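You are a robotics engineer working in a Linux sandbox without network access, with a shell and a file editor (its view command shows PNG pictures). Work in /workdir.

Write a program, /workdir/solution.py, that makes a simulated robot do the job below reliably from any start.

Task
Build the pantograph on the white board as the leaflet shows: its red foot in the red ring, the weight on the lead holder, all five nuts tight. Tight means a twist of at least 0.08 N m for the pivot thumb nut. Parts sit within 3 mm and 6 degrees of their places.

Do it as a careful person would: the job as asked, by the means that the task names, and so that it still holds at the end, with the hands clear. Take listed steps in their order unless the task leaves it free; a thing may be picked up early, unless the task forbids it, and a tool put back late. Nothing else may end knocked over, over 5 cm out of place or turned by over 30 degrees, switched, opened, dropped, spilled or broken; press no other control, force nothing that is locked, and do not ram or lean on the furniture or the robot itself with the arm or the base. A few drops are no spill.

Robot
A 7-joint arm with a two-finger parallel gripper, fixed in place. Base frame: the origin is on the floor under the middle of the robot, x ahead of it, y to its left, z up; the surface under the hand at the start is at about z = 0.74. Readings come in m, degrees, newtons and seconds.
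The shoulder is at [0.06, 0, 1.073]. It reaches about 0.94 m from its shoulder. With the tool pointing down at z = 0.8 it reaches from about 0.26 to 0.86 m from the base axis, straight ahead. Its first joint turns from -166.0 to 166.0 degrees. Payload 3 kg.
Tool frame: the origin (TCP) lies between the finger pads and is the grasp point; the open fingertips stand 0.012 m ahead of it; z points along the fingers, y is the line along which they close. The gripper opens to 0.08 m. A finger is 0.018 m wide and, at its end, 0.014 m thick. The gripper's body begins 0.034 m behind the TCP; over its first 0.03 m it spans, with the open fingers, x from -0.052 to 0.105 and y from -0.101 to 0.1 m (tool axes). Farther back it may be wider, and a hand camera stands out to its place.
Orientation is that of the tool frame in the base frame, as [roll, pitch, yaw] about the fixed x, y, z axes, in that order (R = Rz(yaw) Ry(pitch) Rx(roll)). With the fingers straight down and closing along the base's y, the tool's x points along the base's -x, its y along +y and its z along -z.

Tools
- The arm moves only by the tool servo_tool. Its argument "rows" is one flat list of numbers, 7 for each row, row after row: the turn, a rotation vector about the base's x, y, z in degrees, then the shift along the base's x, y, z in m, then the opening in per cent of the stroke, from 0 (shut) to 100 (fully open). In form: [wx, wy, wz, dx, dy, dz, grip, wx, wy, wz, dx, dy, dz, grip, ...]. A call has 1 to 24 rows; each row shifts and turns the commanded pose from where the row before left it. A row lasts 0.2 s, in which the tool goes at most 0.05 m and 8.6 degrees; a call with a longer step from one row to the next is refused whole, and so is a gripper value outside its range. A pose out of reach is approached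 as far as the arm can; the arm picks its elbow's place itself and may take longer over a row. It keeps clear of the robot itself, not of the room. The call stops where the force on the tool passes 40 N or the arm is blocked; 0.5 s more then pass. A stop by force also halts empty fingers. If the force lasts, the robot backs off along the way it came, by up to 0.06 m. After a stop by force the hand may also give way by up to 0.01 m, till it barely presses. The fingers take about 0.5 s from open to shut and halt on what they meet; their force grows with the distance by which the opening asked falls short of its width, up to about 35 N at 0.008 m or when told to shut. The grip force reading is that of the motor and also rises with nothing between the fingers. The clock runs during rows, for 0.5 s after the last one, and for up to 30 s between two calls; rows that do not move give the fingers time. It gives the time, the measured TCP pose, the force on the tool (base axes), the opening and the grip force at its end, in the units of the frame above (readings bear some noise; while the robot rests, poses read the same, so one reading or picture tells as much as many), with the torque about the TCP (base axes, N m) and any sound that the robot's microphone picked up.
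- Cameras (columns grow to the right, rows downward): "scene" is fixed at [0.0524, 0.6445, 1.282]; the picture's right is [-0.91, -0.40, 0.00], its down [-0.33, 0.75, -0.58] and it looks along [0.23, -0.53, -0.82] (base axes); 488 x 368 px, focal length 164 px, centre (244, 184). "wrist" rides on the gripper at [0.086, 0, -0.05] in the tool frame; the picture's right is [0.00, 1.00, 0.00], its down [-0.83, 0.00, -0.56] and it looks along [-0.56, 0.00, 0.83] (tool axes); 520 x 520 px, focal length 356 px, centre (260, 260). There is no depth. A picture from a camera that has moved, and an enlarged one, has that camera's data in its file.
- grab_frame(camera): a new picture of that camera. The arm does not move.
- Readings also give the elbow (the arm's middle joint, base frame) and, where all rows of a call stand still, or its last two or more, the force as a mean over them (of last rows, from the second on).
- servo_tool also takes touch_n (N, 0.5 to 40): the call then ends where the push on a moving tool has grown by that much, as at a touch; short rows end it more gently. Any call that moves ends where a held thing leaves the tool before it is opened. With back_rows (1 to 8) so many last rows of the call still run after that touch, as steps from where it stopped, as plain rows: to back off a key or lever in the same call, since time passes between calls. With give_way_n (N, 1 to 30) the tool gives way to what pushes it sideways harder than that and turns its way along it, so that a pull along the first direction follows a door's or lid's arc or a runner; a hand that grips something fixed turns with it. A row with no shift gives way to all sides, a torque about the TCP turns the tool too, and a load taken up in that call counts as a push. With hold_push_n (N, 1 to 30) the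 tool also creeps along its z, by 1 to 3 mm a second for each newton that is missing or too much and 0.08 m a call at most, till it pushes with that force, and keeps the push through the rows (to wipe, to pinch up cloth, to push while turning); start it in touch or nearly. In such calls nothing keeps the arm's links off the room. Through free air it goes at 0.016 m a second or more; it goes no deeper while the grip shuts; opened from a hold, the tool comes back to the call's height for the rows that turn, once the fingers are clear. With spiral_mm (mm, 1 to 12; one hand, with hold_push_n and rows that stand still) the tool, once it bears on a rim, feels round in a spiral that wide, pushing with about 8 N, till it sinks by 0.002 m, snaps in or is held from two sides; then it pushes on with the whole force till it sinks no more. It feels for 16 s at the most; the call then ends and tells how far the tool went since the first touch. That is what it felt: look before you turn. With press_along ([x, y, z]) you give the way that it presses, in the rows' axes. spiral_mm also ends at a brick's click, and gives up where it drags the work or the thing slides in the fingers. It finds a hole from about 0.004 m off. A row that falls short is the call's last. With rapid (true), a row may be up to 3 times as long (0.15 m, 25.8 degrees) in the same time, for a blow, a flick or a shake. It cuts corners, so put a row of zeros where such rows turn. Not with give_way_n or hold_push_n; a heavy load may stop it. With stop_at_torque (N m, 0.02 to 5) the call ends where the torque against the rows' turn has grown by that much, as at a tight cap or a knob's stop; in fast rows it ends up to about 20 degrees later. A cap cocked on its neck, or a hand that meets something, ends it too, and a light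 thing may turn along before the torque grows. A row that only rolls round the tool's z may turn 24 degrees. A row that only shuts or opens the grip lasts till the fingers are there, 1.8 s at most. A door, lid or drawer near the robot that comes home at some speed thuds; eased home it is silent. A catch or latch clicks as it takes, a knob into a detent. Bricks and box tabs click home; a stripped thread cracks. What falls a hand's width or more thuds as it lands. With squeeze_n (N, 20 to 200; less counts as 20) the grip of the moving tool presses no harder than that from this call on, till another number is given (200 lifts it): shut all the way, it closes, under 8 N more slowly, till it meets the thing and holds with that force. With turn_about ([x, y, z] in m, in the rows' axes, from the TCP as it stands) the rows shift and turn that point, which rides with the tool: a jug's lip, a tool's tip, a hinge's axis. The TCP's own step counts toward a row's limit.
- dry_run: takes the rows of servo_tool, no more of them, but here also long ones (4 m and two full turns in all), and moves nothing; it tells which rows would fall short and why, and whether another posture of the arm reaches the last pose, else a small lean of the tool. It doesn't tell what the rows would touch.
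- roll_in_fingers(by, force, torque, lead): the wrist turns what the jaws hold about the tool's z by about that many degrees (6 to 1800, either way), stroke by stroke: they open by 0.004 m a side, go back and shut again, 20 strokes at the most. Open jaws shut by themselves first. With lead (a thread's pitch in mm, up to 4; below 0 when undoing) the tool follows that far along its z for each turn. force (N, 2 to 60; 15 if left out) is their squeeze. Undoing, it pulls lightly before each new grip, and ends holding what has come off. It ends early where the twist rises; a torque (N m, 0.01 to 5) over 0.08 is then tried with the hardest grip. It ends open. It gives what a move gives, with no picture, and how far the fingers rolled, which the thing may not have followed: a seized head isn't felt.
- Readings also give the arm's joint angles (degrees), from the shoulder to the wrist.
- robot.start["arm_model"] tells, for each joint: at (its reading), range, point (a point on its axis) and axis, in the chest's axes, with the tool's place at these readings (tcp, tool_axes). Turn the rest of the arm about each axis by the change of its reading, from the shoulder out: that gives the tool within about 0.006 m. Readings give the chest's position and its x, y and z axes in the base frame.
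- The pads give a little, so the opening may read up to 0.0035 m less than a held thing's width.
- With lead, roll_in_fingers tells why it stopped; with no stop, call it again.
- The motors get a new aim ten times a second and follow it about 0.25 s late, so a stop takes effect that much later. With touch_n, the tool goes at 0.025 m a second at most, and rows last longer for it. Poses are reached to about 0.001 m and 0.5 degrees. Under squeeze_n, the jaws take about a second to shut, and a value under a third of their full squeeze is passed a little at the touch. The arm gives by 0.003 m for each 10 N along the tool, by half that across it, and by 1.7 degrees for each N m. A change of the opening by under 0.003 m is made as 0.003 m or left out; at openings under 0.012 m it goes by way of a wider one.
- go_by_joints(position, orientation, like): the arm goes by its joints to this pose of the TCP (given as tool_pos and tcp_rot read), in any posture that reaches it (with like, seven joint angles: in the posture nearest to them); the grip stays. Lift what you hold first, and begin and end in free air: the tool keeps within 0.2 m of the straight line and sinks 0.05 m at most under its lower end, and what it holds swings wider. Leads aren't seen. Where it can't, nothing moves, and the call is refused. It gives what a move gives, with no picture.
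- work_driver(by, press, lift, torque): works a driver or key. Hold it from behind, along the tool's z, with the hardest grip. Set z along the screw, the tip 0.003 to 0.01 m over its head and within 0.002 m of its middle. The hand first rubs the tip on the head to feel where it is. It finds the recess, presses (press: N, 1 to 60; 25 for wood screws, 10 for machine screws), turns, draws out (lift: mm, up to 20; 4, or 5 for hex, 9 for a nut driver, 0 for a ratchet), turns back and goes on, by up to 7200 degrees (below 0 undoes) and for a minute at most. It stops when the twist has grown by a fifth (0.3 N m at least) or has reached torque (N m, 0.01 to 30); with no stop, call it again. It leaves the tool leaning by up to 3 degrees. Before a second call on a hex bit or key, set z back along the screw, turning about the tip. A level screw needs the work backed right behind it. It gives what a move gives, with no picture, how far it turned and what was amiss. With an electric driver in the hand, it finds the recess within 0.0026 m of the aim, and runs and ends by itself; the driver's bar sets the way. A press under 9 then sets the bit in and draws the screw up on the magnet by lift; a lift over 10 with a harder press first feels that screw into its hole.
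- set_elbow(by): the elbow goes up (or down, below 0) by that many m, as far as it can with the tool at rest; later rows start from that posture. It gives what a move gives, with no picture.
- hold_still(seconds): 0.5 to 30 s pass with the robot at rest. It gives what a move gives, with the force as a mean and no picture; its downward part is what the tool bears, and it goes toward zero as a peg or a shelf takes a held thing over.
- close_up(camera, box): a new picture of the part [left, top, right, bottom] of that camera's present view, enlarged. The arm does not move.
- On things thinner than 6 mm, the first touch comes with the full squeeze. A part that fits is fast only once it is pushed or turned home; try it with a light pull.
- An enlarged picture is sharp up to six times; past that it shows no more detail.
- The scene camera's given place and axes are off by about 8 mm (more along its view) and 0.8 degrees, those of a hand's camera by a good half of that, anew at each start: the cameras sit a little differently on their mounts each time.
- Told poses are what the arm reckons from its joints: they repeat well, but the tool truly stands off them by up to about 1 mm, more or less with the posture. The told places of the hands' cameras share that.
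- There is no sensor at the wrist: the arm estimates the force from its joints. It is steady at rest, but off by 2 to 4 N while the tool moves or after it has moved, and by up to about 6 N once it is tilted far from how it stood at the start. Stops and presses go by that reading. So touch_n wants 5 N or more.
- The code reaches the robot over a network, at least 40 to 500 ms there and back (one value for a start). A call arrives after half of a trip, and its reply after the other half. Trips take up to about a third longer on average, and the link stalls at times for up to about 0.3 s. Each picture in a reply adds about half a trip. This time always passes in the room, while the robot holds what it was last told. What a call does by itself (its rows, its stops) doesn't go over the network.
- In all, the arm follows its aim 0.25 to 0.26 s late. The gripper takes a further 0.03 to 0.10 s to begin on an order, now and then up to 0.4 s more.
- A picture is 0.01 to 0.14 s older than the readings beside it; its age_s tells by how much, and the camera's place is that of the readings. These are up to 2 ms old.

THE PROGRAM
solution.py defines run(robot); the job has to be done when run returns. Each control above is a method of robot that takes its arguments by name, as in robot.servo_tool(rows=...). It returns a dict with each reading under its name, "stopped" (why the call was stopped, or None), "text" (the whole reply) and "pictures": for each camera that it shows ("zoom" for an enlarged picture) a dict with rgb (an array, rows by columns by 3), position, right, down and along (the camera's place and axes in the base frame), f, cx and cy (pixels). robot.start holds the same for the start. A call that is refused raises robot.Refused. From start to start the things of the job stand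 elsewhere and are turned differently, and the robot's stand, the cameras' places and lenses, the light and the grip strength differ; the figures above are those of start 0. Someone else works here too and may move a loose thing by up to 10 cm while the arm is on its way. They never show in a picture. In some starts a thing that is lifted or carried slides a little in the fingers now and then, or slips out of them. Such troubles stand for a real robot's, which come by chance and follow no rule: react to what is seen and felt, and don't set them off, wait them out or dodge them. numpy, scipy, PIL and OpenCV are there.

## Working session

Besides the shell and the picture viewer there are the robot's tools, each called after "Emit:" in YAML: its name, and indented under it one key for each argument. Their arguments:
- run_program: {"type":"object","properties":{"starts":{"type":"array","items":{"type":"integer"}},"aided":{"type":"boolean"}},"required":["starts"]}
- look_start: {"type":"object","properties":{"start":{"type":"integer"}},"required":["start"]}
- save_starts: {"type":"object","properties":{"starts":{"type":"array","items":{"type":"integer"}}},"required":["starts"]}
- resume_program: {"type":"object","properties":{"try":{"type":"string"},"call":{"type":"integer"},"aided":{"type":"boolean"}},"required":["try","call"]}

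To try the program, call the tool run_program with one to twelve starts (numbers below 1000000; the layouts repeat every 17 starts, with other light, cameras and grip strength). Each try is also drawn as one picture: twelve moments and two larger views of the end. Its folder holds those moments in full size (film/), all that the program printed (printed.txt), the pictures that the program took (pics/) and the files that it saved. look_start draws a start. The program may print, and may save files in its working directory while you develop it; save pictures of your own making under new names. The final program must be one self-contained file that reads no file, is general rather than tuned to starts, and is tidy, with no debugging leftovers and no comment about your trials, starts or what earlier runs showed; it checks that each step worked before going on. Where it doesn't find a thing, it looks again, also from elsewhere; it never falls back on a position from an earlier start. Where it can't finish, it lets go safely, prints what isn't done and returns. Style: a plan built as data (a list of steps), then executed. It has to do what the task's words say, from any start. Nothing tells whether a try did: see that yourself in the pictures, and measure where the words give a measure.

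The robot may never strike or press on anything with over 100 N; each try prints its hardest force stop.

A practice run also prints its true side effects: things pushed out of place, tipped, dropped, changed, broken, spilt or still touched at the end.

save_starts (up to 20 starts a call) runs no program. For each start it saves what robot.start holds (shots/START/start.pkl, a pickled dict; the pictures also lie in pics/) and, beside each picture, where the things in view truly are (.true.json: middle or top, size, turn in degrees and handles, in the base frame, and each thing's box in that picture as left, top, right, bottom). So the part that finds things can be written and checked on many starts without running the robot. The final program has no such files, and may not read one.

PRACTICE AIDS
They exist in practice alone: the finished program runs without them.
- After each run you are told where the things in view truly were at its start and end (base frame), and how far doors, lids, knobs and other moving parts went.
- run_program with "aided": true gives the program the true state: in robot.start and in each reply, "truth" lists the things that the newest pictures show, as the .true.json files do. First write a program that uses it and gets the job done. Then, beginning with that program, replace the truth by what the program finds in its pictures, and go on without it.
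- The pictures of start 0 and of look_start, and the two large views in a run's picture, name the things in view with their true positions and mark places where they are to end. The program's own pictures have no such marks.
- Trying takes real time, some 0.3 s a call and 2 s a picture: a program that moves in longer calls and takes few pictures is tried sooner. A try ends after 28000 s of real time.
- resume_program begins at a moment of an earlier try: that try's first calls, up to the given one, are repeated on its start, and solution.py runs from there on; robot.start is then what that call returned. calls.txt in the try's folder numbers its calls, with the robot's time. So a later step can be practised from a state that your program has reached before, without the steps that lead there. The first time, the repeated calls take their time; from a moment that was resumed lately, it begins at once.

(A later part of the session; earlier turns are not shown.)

Emit:
run_program:
  starts: [51,54,58,59,60,66,61,63,67,68,70,79]
  aided: true

```text
start 51: the program ran to its end; ended at 1449 s after 935 calls; force stops 0; side effects: none; picture: runs/029_start51/film.png
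truly, at the start (base frame, m): long pale bar middle [0.262, 0.573, 0.765], turned 45.0 degrees; short pale bar middle [0.124, 0.561, 0.765], turned -143.0 degrees; nylon washer middle [0.177, 0.679, 0.759], turned -45.0 degrees; long dark bar middle [0.616, 0.22, 0.769], turned 45.0 degrees; short dark bar middle [0.619, 0.131, 0.764], turned 45.0 degrees; lead holder middle [0.293, 0.697, 0.789], turned -45.0 degrees; ring weight middle [0.729, 0.211, 0.755], turned 82.0 degrees; pivot thumb nut middle [0.655, 0.107, 0.755], turned 155.0 degrees; pivot thumb nut middle [0.608, 0.001, 0.755], turned -132.0 degrees; pivot thumb nut middle [0.722, 0.269, 0.755], turned 49.0 degrees; white drawing board middle [0.438, 0.396, 0.764], turned -45.0 degrees; pantograph kit board middle [0.438, 0.396, 0.76], turned -45.0 degrees
truly, at the end (base frame, m): long pale bar middle [0.397, 0.462, 0.775], turned 4.0 degrees; short pale bar middle [0.446, 0.346, 0.775], turned 4.0 degrees; long dark bar middle [0.505, 0.35, 0.777], turned -95.0 degrees; short dark bar middle [0.392, 0.402, 0.781], turned 85.0 degrees; lead holder middle [0.494, 0.232, 0.799], turned -66.0 degrees; ring weight middle [0.494, 0.233, 0.823], turned 97.0 degrees; pivot thumb nut middle [0.386, 0.343, 0.791], turned 60.0 degrees; pivot thumb nut middle [0.506, 0.35, 0.791], turned 84.0 degrees; pivot thumb nut middle [0.277, 0.453, 0.78], turned 91.0 degrees; pivot thumb nut middle [0.516, 0.471, 0.791], turned 122.0 degrees; pivot thumb nut middle [0.397, 0.462, 0.791], turned -24.0 degrees; white drawing board middle [0.439, 0.396, 0.764], turned -45.0 degrees; pantograph kit board middle [0.439, 0.396, 0.76], turned -45.0 degrees; pantograph leaflet middle [0.628, 0.609, 0.873], turned -45.0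 degrees
forced drop long pale bar [-137.   17.   60.]
long pale bar on the post: the long pale bar is not in the fingers
forced drop short dark bar [-46. -19.  75.]
short dark bar on the left and red studs: the short dark bar is not in the fingers
nut tight on the right stud: the nut is not in the fingers

start 54: the program ran to its end; ended at 1482 s after 997 calls; force stops 0; side effects: none; picture: runs/029_start54/film.png
truly, at the start (base frame, m): long pale bar middle [0.291, 0.501, 0.765], turned -138.0 degrees; short pale bar middle [0.172, 0.513, 0.765], turned 39.0 degrees; nylon washer middle [0.127, 0.559, 0.759], turned -45.0 degrees; nylon washer middle [0.17, 0.601, 0.759], turned -45.0 degrees; nylon washer middle [0.212, 0.643, 0.759], turned -45.0 degrees; nylon washer middle [0.255, 0.686, 0.759], turned -45.0 degrees; long dark bar middle [0.626, 0.166, 0.769], turned -141.0 degrees; short dark bar middle [0.654, 0.095, 0.764], turned 45.0 degrees; lead holder middle [0.329, 0.661, 0.789], turned -45.0 degrees; ring weight middle [0.767, 0.209, 0.755], turned -45.0 degrees; pivot thumb nut middle [0.744, 0.117, 0.755], turned 19.0 degrees; pivot thumb nut middle [0.74, 0.281, 0.755], turned 174.0 degrees; pivot thumb nut middle [0.802, 0.239, 0.755], turned -158.0 degrees; pivot thumb nut middle [0.618, -0.026, 0.751], turned 19.0 degrees; pivot thumb nut middle [0.728, 0.17, 0.755], turned -30.0 degrees; white drawing board middle [0.474, 0.361, 0.764], turned -45.0 degrees
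truly, at the end (base frame, m): long pale bar middle [0.431, 0.427, 0.775], turned 4.0 degrees; short pale bar middle [0.48, 0.312, 0.775], turned 5.0 degrees; long dark bar middle [0.539, 0.317, 0.777], turned -95.0 degrees; short dark bar middle [0.426, 0.367, 0.781], turned 85.0 degrees; lead holder middle [0.529, 0.198, 0.799], turned -60.0 degrees; ring weight middle [0.529, 0.197, 0.823], turned -30.0 degrees; pivot thumb nut middle [0.311, 0.418, 0.78], turned -78.0 degrees; pivot thumb nut middle [0.431, 0.427, 0.791], turned 90.0 degrees; pivot thumb nut middle [0.551, 0.437, 0.791], turned 107.0 degrees; pivot thumb nut middle [0.54, 0.317, 0.791], turned -102.0 degrees; pivot thumb nut middle [0.42, 0.307, 0.791], turned -163.0 degrees; white drawing board middle [0.474, 0.361, 0.764], turned -45.0 degrees; pantograph kit board middle [0.474, 0.361, 0.76], turned -45.0 degrees; pantograph leaflet middle [0.669, 0.615, 0.873], turned -48.0 degrees
forced drop short pale bar [-171. -161.   36.]
short pale bar with its red foot in the ring: the short pale bar is not in the fingers
washer on the left stud: the washer is not in the fingers
washer on the left stud: the washer is not in the fingers
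forced drop long dark bar [125.  44.  54.]
long dark bar on the top and right studs: the long dark bar is not in the fingers
long dark bar on the top and right studs: the long dark bar is not in the fingers

start 58: the program ran to its end; ended at 2041 s after 1422 calls; force stops 0; side effects: none; picture: runs/029_start58/film.png
truly, at the start (base frame, m): long pale bar middle [0.33, 0.656, 0.765], turned 43.0 degrees; short pale bar middle [0.209, 0.612, 0.765], turned 45.0 degrees; nylon washer middle [0.127, 0.629, 0.759], turned -45.0 degrees; nylon washer middle [0.17, 0.672, 0.759], turned -45.0 degrees; nylon washer middle [0.212, 0.714, 0.759], turned -45.0 degrees; long dark bar middle [0.651, 0.255, 0.769], turned 45.0 degrees; short dark bar middle [0.654, 0.166, 0.764], turned 45.0 degrees; lead holder middle [0.329, 0.732, 0.789], turned -45.0 degrees; ring weight middle [0.803, 0.265, 0.755], turned -128.0 degrees; pivot thumb nut middle [0.668, 0.121, 0.755], turned -137.0 degrees; pivot thumb nut middle [0.587, 0.075, 0.75], turned -167.0 degrees; pivot thumb nut middle [0.757, 0.209, 0.755], turned 79.0 degrees; pivot thumb nut middle [0.803, 0.327, 0.755], turned 65.0 degrees; white drawing board middle [0.474, 0.431, 0.764], turned -45.0 degrees; pantograph kit board middle [0.474, 0.431, 0.76], turned -45.0 degrees
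truly, at the end (base frame, m): long pale bar middle [0.432, 0.497, 0.775], turned 5.0 degrees; short pale bar middle [0.481, 0.383, 0.775], turned 5.0 degrees; long dark bar middle [0.54, 0.387, 0.777], turned -95.0 degrees; short dark bar middle [0.426, 0.438, 0.781], turned 85.0 degrees; lead holder middle [0.53, 0.268, 0.799], turned -55.0 degrees; ring weight middle [0.531, 0.268, 0.823], turned -78.0 degrees; pivot thumb nut middle [0.541, 0.388, 0.791], turned 155.0 degrees; pivot thumb nut middle [0.421, 0.378, 0.791], turned 75.0 degrees; pivot thumb nut middle [0.432, 0.497, 0.791], turned -172.0 degrees; pivot thumb nut middle [0.312, 0.487, 0.78], turned -18.0 degrees; pivot thumb nut middle [0.551, 0.507, 0.791], turned 6.0 degrees; white drawing board middle [0.474, 0.431, 0.764], turned -45.0 degrees; pantograph kit board middle [0.474, 0.431, 0.76], turned -45.0 degrees; pantograph leaflet middle [0.697, 0.693, 0.873], turned -51.0 degrees
forced drop washer [-142.  -15.   85.]
washer on the left stud: the washer is not in the fingers
forced drop washer [-219.  -52.   47.]
washer on the right stud: the washer is not in the fingers
long dark bar on the top and right studs: the studs do not stand as far apart as the holes
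forced drop nut [145.  29.  58.]
nut tight on the top stud: the nut is not in the fingers
forced drop nut [34. -8. 91.]
nut tight on the right stud: the nut is not in the fingers
nut tight on the red stud: the hand has no room to take the nut
nut tight on the red stud: no nut was found
nut tight on the red stud: the nut is no longer where it was
forced drop lead holder [ 35. -11. 130.]
lead holder in the sleeve: the lead holder is not in the fingers
lead holder in the sleeve: the sleeve is not seen in its place
weight on the lead holder: the weight is not in the fingers

start 59: the program ran to its end; ended at 2587 s after 1412 calls; force stops 0; side effects: pivot nut on the floor; picture: runs/029_start59/film.png
truly, at the start (base frame, m): long pale bar middle [0.282, 0.52, 0.765], turned -130.0 degrees; short pale bar middle [0.244, 0.576, 0.765], turned 45.0 degrees; long dark bar middle [0.687, 0.22, 0.769], turned 45.0 degrees; short dark bar middle [0.689, 0.131, 0.764], turned 45.0 degrees; ring weight middle [0.774, 0.238, 0.755], turned -27.0 degrees; pivot thumb nut middle [0.678, 0.022, 0.755], turned -41.0 degrees; pivot thumb nut middle [0.739, 0.081, 0.755], turned -45.0 degrees; pivot thumb nut middle [0.577, 0.085, 0.751], turned -42.0 degrees; pivot thumb nut middle [0.829, 0.214, 0.755], turned -133.0 degrees; pivot thumb nut middle [0.799, 0.127, 0.755], turned -174.0 degrees
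truly, at the end (base frame, m): long pale bar middle [0.467, 0.462, 0.775], turned 4.0 degrees; short pale bar middle [0.517, 0.347, 0.775], turned 4.0 degrees; long dark bar middle [0.576, 0.351, 0.777], turned -95.0 degrees; short dark bar middle [0.462, 0.403, 0.781], turned 85.0 degrees; ring weight middle [0.774, 0.238, 0.755], turned -27.0 degrees
forced drop washer [  9. 132.  87.]
washer on the top stud: the washer is not in the fingers
forced drop nut [95. 56. 58.]
nut tight on the left stud: the nut is not in the fingers
forced drop nut [ -57. -209.   30.]
nut tight on the right stud: the nut is not in the fingers
nut tight on the red stud: no nut was found
nut tight on the red stud: no nut was found
nut tight on the red stud: no nut was found
nut tight on the red stud: no nut was found
nut tight on the red stud: no nut was found
nut tight on the red stud: no nut was found
nut tight on the red stud: there is no viewpoint within reach
nut tight on the red stud: no nut was found
nut tight on the red stud: no nut was found
nut tight on the red stud: no nut was found
Giving up: 10 attempts failed
Not done: nut tight on the red stud

start 60: the program ran to its end; ended at 1831 s after 1050 calls; force stops 0; side effects: none; picture: runs/029_start60/film.png
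truly, at the start (base frame, m): long pale bar middle [0.227, 0.46, 0.765], turned -130.0 degrees; short pale bar middle [0.173, 0.506, 0.765], turned 45.0 degrees; long dark bar middle [0.616, 0.149, 0.769], turned 45.0 degrees; short dark bar middle [0.619, 0.06, 0.764], turned 45.0 degrees; ring weight middle [0.699, 0.129, 0.755], turned -174.0 degrees; pivot thumb nut middle [0.819, 0.151, 0.755], turned 78.0 degrees; pivot thumb nut middle [0.629, 0.006, 0.755], turned 23.0 degrees; pivot thumb nut middle [0.689, 0.054, 0.755], turned -28.0 degrees; pivot thumb nut middle [0.782, 0.206, 0.755], turned -33.0 degrees; pivot thumb nut middle [0.741, 0.081, 0.755], turned -24.0 degrees; white drawing board middle [0.438, 0.325, 0.764], turned -45.0 degrees; pantograph kit board middle [0.438, 0.325, 0.76], turned -45.0 degrees
truly, at the end (base frame, m): long pale bar middle [0.396, 0.392, 0.775], turned 4.0 degrees; short pale bar middle [0.446, 0.276, 0.775], turned 4.0 degrees; long dark bar middle [0.505, 0.28, 0.777], turned -95.0 degrees; short dark bar middle [0.392, 0.332, 0.781], turned 85.0 degrees; lead holder middle [0.551, 0.344, 0.765], turned 7.0 degrees; ring weight middle [0.7, 0.129, 0.755], turned -174.0 degrees; pivot thumb nut middle [0.516, 0.401, 0.791], turned -149.0 degrees; white drawing board middle [0.439, 0.325, 0.764], turned -45.0 degrees; pantograph kit board middle [0.439, 0.325, 0.76], turned -45.0 degrees; pantograph leaflet middle [0.681, 0.57, 0.873], turned -37.0 degrees; yellow t-shirt middle [0.917, 0.266, 0.762], its own corners (two of the hem, then the upper outer ends) [[0.898, 0.214, 0.743], [0.916, 0.273, 0.742], [0.984, 0.246, 0.741], [0.805, 0.317, 0.741]], the middle of its top edge [0.924, 0.323, 0.742], 22%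 lying open
forced drop washer [-276.  -71.   52.]
washer on the left stud: the washer is not in the fingers
forced drop washer [-239.   25.   48.]
washer on the top stud: the washer is not in the fingers
washer on the top stud: the washer is not in the fingers
forced drop nut [210.  -4.  42.]
nut tight on the post: the nut is not in the fingers
forced drop nut [387.  41.  21.]
nut tight on the top stud: the nut is not in the fingers
forced drop lead holder [ 32.   5. 127.]
lead holder in the sleeve: the lead holder is not in the fingers
lead holder in the sleeve: the lead holder is no longer where it was
lead holder in the sleeve: the fingers met something beside the lead holder
lead holder in the sleeve: the fingers met something beside the lead holder
lead holder in the sleeve: the lead holder is no longer where it was
lead holder in the sleeve: the fingers met something beside the lead holder
lead holder in the sleeve: the lead holder is no longer where it was
lead holder in the sleeve: the lead holder is no longer where it was
lead holder in the sleeve: the fingers met something beside the lead holder
lead holder in the sleeve: the lead holder is no longer where it was
Giving up: 10 attempts failed
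Not done: lead holder in the sleeve

start 66: the program ran to its end; ended at 1728 s after 1029 calls; force stops 0; side effects: none; picture: runs/029_start66/film.png
truly, at the start (base frame, m): long pale bar middle [0.351, 0.519, 0.765], turned 46.0 degrees; short pale bar middle [0.084, 0.52, 0.756], turned 51.0 degrees; nylon washer middle [0.127, 0.488, 0.759], turned -45.0 degrees; nylon washer middle [0.17, 0.53, 0.759], turned -45.0 degrees; nylon washer middle [0.212, 0.573, 0.759], turned -45.0 degrees; nylon washer middle [0.255, 0.615, 0.759], turned -45.0 degrees; long dark bar middle [0.651, 0.114, 0.769], turned 45.0 degrees; short dark bar middle [0.654, 0.025, 0.764], turned 45.0 degrees; lead holder middle [0.329, 0.59, 0.789], turned -45.0 degrees; ring weight middle [0.728, 0.101, 0.755], turned -93.0 degrees; pivot thumb nut middle [0.583, -0.068, 0.748], turned -49.0 degrees; pivot thumb nut middle [0.703, -0.014, 0.755], turned -83.0 degrees; pivot thumb nut middle [0.749, 0.05, 0.755], turned -150.0 degrees; pivot thumb nut middle [0.815, 0.164, 0.755], turned 147.0 degrees; pivot thumb nut middle [0.831, 0.103, 0.755], turned -45.0 degrees; white drawing board middle [0.474, 0.29, 0.764], turned -45.0 degrees
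truly, at the end (base frame, m): long pale bar middle [0.432, 0.356, 0.775], turned 4.0 degrees; short pale bar middle [0.481, 0.241, 0.775], turned 4.0 degrees; long dark bar middle [0.541, 0.244, 0.777], turned -95.0 degrees; short dark bar middle [0.427, 0.296, 0.781], turned 85.0 degrees; lead holder middle [0.531, 0.126, 0.799], turned 179.0 degrees; ring weight middle [0.531, 0.128, 0.823], turned -92.0 degrees; pivot thumb nut middle [0.422, 0.237, 0.791], turned -149.0 degrees; pivot thumb nut middle [0.312, 0.347, 0.78], turned 179.0 degrees; pivot thumb nut middle [0.541, 0.246, 0.791], turned 138.0 degrees; pivot thumb nut middle [0.432, 0.356, 0.791], turned 66.0 degrees; pivot thumb nut middle [0.552, 0.365, 0.791], turned -138.0 degrees; white drawing board middle [0.475, 0.29, 0.764], turned -45.0 degrees; pantograph kit board middle [0.474, 0.29, 0.76], turned -45.0 degrees; pantograph leaflet middle [0.707, 0.477, 0.873], turned -46.0 degrees
long pale bar on the post: the long pale bar is not in the fingers
forced drop washer [78. 17. 68.]
washer on the right stud: the washer is not in the fingers
forced drop washer [  2. -75.  52.]
washer on the red stud: the washer is not in the fingers
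forced drop nut [233.  17.  50.]
nut tight on the right stud: the nut is not in the fingers
forced drop lead holder [-116.   50.  111.]
lead holder in the sleeve: the lead holder is not in the fingers
forced drop weight [267.  27.  52.]
weight on the lead holder: the weight is not in the fingers

start 61: the program ran to its end; ended at 1765 s after 1030 calls; force stops 0; side effects: none; picture: runs/029_start61/film.png
truly, at the start (base frame, m): long pale bar middle [0.368, 0.467, 0.765], turned 45.0 degrees; short pale bar middle [0.248, 0.436, 0.765], turned -118.0 degrees; long dark bar middle [0.722, 0.114, 0.769], turned 45.0 degrees; short dark bar middle [0.725, 0.025, 0.764], turned 45.0 degrees; ring weight middle [0.837, 0.161, 0.755], turned 131.0 degrees; pivot thumb nut middle [0.731, -0.049, 0.755], turned -110.0 degrees; pivot thumb nut middle [0.685, -0.099, 0.751], turned -50.0 degrees; pivot thumb nut middle [0.768, -0.018, 0.755], turned 136.0 degrees; pivot thumb nut middle [0.844, 0.105, 0.755], turned 15.0 degrees; pivot thumb nut middle [0.915, 0.132, 0.755], turned 81.0 degrees; white drawing board middle [0.544, 0.29, 0.764], turned -45.0 degrees; pantograph kit board middle [0.544, 0.29, 0.76], turned -45.0 degrees
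truly, at the end (base frame, m): long pale bar middle [0.502, 0.357, 0.775], turned 5.0 degrees; short pale bar middle [0.551, 0.242, 0.775], turned 5.0 degrees; long dark bar middle [0.61, 0.246, 0.777], turned -96.0 degrees; short dark bar middle [0.497, 0.297, 0.781], turned 85.0 degrees; lead holder middle [0.599, 0.128, 0.799], turned -60.0 degrees; ring weight middle [0.599, 0.129, 0.823], turned 146.0 degrees; pivot thumb nut middle [0.491, 0.237, 0.791], turned 131.0 degrees; pivot thumb nut middle [0.61, 0.247, 0.791], turned -99.0 degrees; pivot thumb nut middle [0.382, 0.347, 0.78], turned 57.0 degrees; pivot thumb nut middle [0.502, 0.357, 0.791], turned -115.0 degrees; pivot thumb nut middle [0.621, 0.367, 0.791], turned -105.0 degrees; white drawing board middle [0.544, 0.29, 0.764], turned -45.0 degrees; pantograph kit board middle [0.545, 0.29, 0.76], turned -45.0 degrees; pantograph leaflet middle [0.74, 0.553, 0.873], turned -51.0 degrees

start 63: the program ran to its end; ended at 2059 s after 1385 calls; force stops 0; side effects: none; picture: runs/029_start63/film.png
truly, at the start (base frame, m): long pale bar middle [0.226, 0.608, 0.765], turned 45.0 degrees; short pale bar middle [0.094, 0.563, 0.76], turned 24.0 degrees; nylon washer middle [0.141, 0.714, 0.759], turned -45.0 degrees; nylon washer middle [0.184, 0.757, 0.759], turned -45.0 degrees; long dark bar middle [0.58, 0.255, 0.769], turned 45.0 degrees; short dark bar middle [0.583, 0.166, 0.764], turned 45.0 degrees; ring weight middle [0.747, 0.316, 0.755], turned 126.0 degrees; pivot thumb nut middle [0.763, 0.231, 0.755], turned 59.0 degrees; pivot thumb nut middle [0.476, 0.11, 0.751], turned -46.0 degrees; pivot thumb nut middle [0.637, 0.257, 0.755], turned 146.0 degrees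; pivot thumb nut middle [0.536, 0.048, 0.751], turned 141.0 degrees; pivot thumb nut middle [0.699, 0.219, 0.755], turned 125.0 degrees
truly, at the end (base frame, m): long pale bar middle [0.36, 0.497, 0.775], turned 4.0 degrees; short pale bar middle [0.409, 0.383, 0.775], turned 5.0 degrees; long dark bar middle [0.469, 0.386, 0.777], turned -95.0 degrees; short dark bar middle [0.355, 0.437, 0.781], turned 85.0 degrees; lead holder middle [0.459, 0.268, 0.799], turned -45.0 degrees; ring weight middle [0.459, 0.269, 0.823], turned 169.0 degrees; pivot thumb nut middle [0.36, 0.497, 0.791], turned -13.0 degrees; pivot thumb nut middle [0.35, 0.378, 0.791], turned -161.0 degrees; pivot thumb nut middle [0.469, 0.388, 0.791], turned 18.0 degrees; pivot thumb nut middle [0.48, 0.506, 0.791], turned 17.0 degrees; pivot thumb nut middle [0.24, 0.488, 0.78], turned 46.0 degrees; white drawing board middle [0.403, 0.431, 0.764], turned -45.0 degrees; pantograph kit board middle [0.403, 0.432, 0.76], turned -45.0 degrees; pantograph leaflet middle [0.591, 0.658, 0.873], turned -43.0 degrees
long dark bar on the top and right studs: the long dark bar did not go onto the stud with its washer
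long dark bar on the top and right studs: the long dark bar did not go onto the stud with its washer
long dark bar on the top and right studs: the long dark bar did not go onto the stud with its washer
weight on the lead holder: the hand has no room to take the weight
weight on the lead holder: the hand has no room to take the weight
weight on the lead holder: the hand has no room to take the weight

start 67: the program ran to its end; ended at 1317 s after 944 calls; force stops 0; side effects: none; picture: runs/029_start67/film.png
truly, at the start (base frame, m): long pale bar middle [0.297, 0.467, 0.765], turned 45.0 degrees; short pale bar middle [0.066, 0.477, 0.76], turned -30.0 degrees; nylon washer middle [0.127, 0.488, 0.759], turned -45.0 degrees; nylon washer middle [0.17, 0.53, 0.759], turned -45.0 degrees; nylon washer middle [0.212, 0.573, 0.759], turned -45.0 degrees; nylon washer middle [0.254, 0.615, 0.759], turned -45.0 degrees; long dark bar middle [0.651, 0.114, 0.769], turned 45.0 degrees; short dark bar middle [0.654, 0.025, 0.764], turned 45.0 degrees; lead holder middle [0.329, 0.591, 0.789], turned -45.0 degrees; ring weight middle [0.819, 0.168, 0.755], turned -61.0 degrees; pivot thumb nut middle [0.532, -0.016, 0.751], turned 130.0 degrees; pivot thumb nut middle [0.704, -0.025, 0.755], turned -45.0 degrees; pivot thumb nut middle [0.728, 0.042, 0.755], turned -17.0 degrees; pivot thumb nut middle [0.733, 0.111, 0.755], turned -63.0 degrees; pivot thumb nut middle [0.861, 0.115, 0.755], turned 124.0 degrees; white drawing board middle [0.474, 0.29, 0.764], turned -45.0 degrees
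truly, at the end (base frame, m): long pale bar middle [0.432, 0.356, 0.775], turned 5.0 degrees; short pale bar middle [0.481, 0.241, 0.775], turned 4.0 degrees; long dark bar middle [0.542, 0.245, 0.777], turned -94.0 degrees; short dark bar middle [0.427, 0.296, 0.781], turned 85.0 degrees; lead holder middle [0.533, 0.126, 0.799], turned -59.0 degrees; ring weight middle [0.534, 0.127, 0.823], turned -8.0 degrees; pivot thumb nut middle [0.422, 0.236, 0.791], turned -129.0 degrees; pivot thumb nut middle [0.551, 0.366, 0.791], turned -140.0 degrees; pivot thumb nut middle [0.312, 0.346, 0.78], turned -83.0 degrees; pivot thumb nut middle [0.541, 0.245, 0.791], turned 158.0 degrees; pivot thumb nut middle [0.432, 0.356, 0.791], turned -13.0 degrees; white drawing board middle [0.475, 0.29, 0.764], turned -45.0 degrees; pantograph kit board middle [0.474, 0.29, 0.76], turned -45.0 degrees; pantograph leaflet middle [0.687, 0.505, 0.873], turned -43.0 degrees
weight on the lead holder: the hand did not get there: out of reach
weight on the lead holder: the weight is not seen in the fingers

start 68: the program ran to its end; ended at 1292 s after 850 calls; force stops 0; side effects: none; picture: runs/029_start68/film.png
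truly, at the start (base frame, m): long pale bar middle [0.262, 0.573, 0.765], turned 45.0 degrees; short pale bar middle [0.124, 0.561, 0.765], turned -143.0 degrees; nylon washer middle [0.134, 0.636, 0.759], turned -45.0 degrees; nylon washer middle [0.177, 0.679, 0.759], turned -45.0 degrees; nylon washer middle [0.219, 0.721, 0.759], turned -45.0 degrees; long dark bar middle [0.616, 0.22, 0.769], turned 45.0 degrees; short dark bar middle [0.619, 0.131, 0.764], turned 45.0 degrees; ring weight middle [0.729, 0.211, 0.755], turned 82.0 degrees; pivot thumb nut middle [0.655, 0.107, 0.755], turned 155.0 degrees; pivot thumb nut middle [0.608, 0.001, 0.755], turned -132.0 degrees; pivot thumb nut middle [0.705, 0.153, 0.755], turned 151.0 degrees; pivot thumb nut middle [0.772, 0.187, 0.755], turned -150.0 degrees; pivot thumb nut middle [0.722, 0.269, 0.755], turned 49.0 degrees
truly, at the end (base frame, m): long pale bar middle [0.395, 0.462, 0.775], turned 4.0 degrees; short pale bar middle [0.444, 0.347, 0.775], turned 5.0 degrees; long dark bar middle [0.504, 0.351, 0.777], turned -95.0 degrees; short dark bar middle [0.39, 0.402, 0.781], turned 85.0 degrees; lead holder middle [0.493, 0.233, 0.799], turned -30.0 degrees; ring weight middle [0.493, 0.233, 0.823], turned 112.0 degrees; pivot thumb nut middle [0.504, 0.352, 0.791], turned 47.0 degrees; pivot thumb nut middle [0.514, 0.472, 0.791], turned 75.0 degrees; pivot thumb nut middle [0.384, 0.343, 0.791], turned 80.0 degrees; pivot thumb nut middle [0.275, 0.453, 0.78], turned 134.0 degrees; pivot thumb nut middle [0.395, 0.462, 0.791], turned -33.0 degrees; white drawing board middle [0.438, 0.396, 0.764], turned -45.0 degrees; pantograph kit board middle [0.438, 0.396, 0.76], turned -45.0 degrees;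 pantograph leaflet middle [0.628, 0.609, 0.873], turned -45.0 degrees
washer on the top stud: the washer did not go onto the stud

start 70: the program ran to its end; ended at 1515 s after 847 calls; force stops 0; side effects: none; picture: runs/029_start70/film.png
truly, at the start (base frame, m): long pale bar middle [0.262, 0.573, 0.765], turned 45.0 degrees; short pale bar middle [0.216, 0.585, 0.765], turned 43.0 degrees; nylon washer middle [0.092, 0.594, 0.759], turned -45.0 degrees; nylon washer middle [0.134, 0.636, 0.759], turned -45.0 degrees; nylon washer middle [0.177, 0.679, 0.759], turned -45.0 degrees; nylon washer middle [0.219, 0.721, 0.759], turned -45.0 degrees; long dark bar middle [0.616, 0.22, 0.769], turned 45.0 degrees; short dark bar middle [0.619, 0.131, 0.764], turned 45.0 degrees; lead holder middle [0.293, 0.697, 0.789], turned -45.0 degrees; ring weight middle [0.696, 0.146, 0.755], turned -160.0 degrees; pivot thumb nut middle [0.651, 0.096, 0.755], turned -81.0 degrees; pivot thumb nut middle [0.53, 0.035, 0.746], turned -38.0 degrees; pivot thumb nut middle [0.583, 0.029, 0.755], turned 43.0 degrees
truly, at the end (base frame, m): long pale bar middle [0.398, 0.462, 0.775], turned 4.0 degrees; short pale bar middle [0.447, 0.347, 0.775], turned 4.0 degrees; long dark bar middle [0.507, 0.35, 0.777], turned -95.0 degrees; short dark bar middle [0.393, 0.403, 0.781], turned 85.0 degrees; lead holder middle [0.496, 0.232, 0.799], turned -30.0 degrees; ring weight middle [0.497, 0.231, 0.823], turned -130.0 degrees; pivot thumb nut middle [0.398, 0.462, 0.791], turned -162.0 degrees; pivot thumb nut middle [0.518, 0.471, 0.791], turned -118.0 degrees; pivot thumb nut middle [0.507, 0.352, 0.791], turned -123.0 degrees; pivot thumb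 nut middle [0.388, 0.343, 0.791], turned 64.0 degrees; pivot thumb nut middle [0.278, 0.453, 0.78], turned 48.0 degrees; white drawing board middle [0.44, 0.396, 0.764], turned -45.0 degrees; pantograph kit board middle [0.44, 0.396, 0.76], turned -45.0 degrees; pantograph leaflet middle [0.573, 0.695, 0.873], turned -51.0 degrees

start 79: the program ran to its end; ended at 1697 s after 928 calls; force stops 0; side effects: none; picture: runs/029_start79/film.png
truly, at the start (base frame, m): long pale bar middle [0.302, 0.472, 0.765], turned 59.0 degrees; short pale bar middle [0.244, 0.506, 0.765], turned 45.0 degrees; nylon washer middle [0.163, 0.523, 0.759], turned -45.0 degrees; nylon washer middle [0.205, 0.566, 0.759], turned -45.0 degrees; nylon washer middle [0.247, 0.608, 0.759], turned -45.0 degrees; long dark bar middle [0.687, 0.149, 0.769], turned 45.0 degrees; short dark bar middle [0.689, 0.06, 0.764], turned 45.0 degrees; lead holder middle [0.364, 0.626, 0.789], turned -45.0 degrees; ring weight middle [0.774, 0.139, 0.755], turned 43.0 degrees; pivot thumb nut middle [0.629, -0.025, 0.755], turned -126.0 degrees; pivot thumb nut middle [0.573, 0.031, 0.755], turned 170.0 degrees; pivot thumb nut middle [0.832, 0.086, 0.755], turned 138.0 degrees; pivot thumb nut middle [0.794, 0.19, 0.755], turned 97.0 degrees; pivot thumb nut middle [0.895, 0.151, 0.755], turned 123.0 degrees; white drawing board middle [0.509, 0.325, 0.764], turned -45.0 degrees; pantograph kit board middle [0.509, 0.325, 0.76], turned -45.0 degrees
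truly, at the end (base frame, m): long pale bar middle [0.467, 0.392, 0.775], turned 5.0 degrees; short pale bar middle [0.517, 0.277, 0.775], turned 5.0 degrees; long dark bar middle [0.576, 0.281, 0.777], turned -95.0 degrees; short dark bar middle [0.462, 0.332, 0.781], turned 85.0 degrees; lead holder middle [0.566, 0.162, 0.799], turned -60.0 degrees; ring weight middle [0.567, 0.162, 0.823], turned 29.0 degrees; pivot thumb nut middle [0.457, 0.272, 0.791], turned -159.0 degrees; pivot thumb nut middle [0.577, 0.282, 0.791], turned 16.0 degrees; pivot thumb nut middle [0.467, 0.392, 0.791], turned 57.0 degrees; pivot thumb nut middle [0.587, 0.401, 0.791], turned 2.0 degrees; pivot thumb nut middle [0.347, 0.382, 0.78], turned 42.0 degrees; white drawing board middle [0.51, 0.325, 0.764], turned -45.0 degrees; pantograph kit board middle [0.509, 0.325, 0.76], turned -45.0 degrees; pantograph leaflet middle [0.766, 0.55, 0.873], turned -39.0 degrees
```

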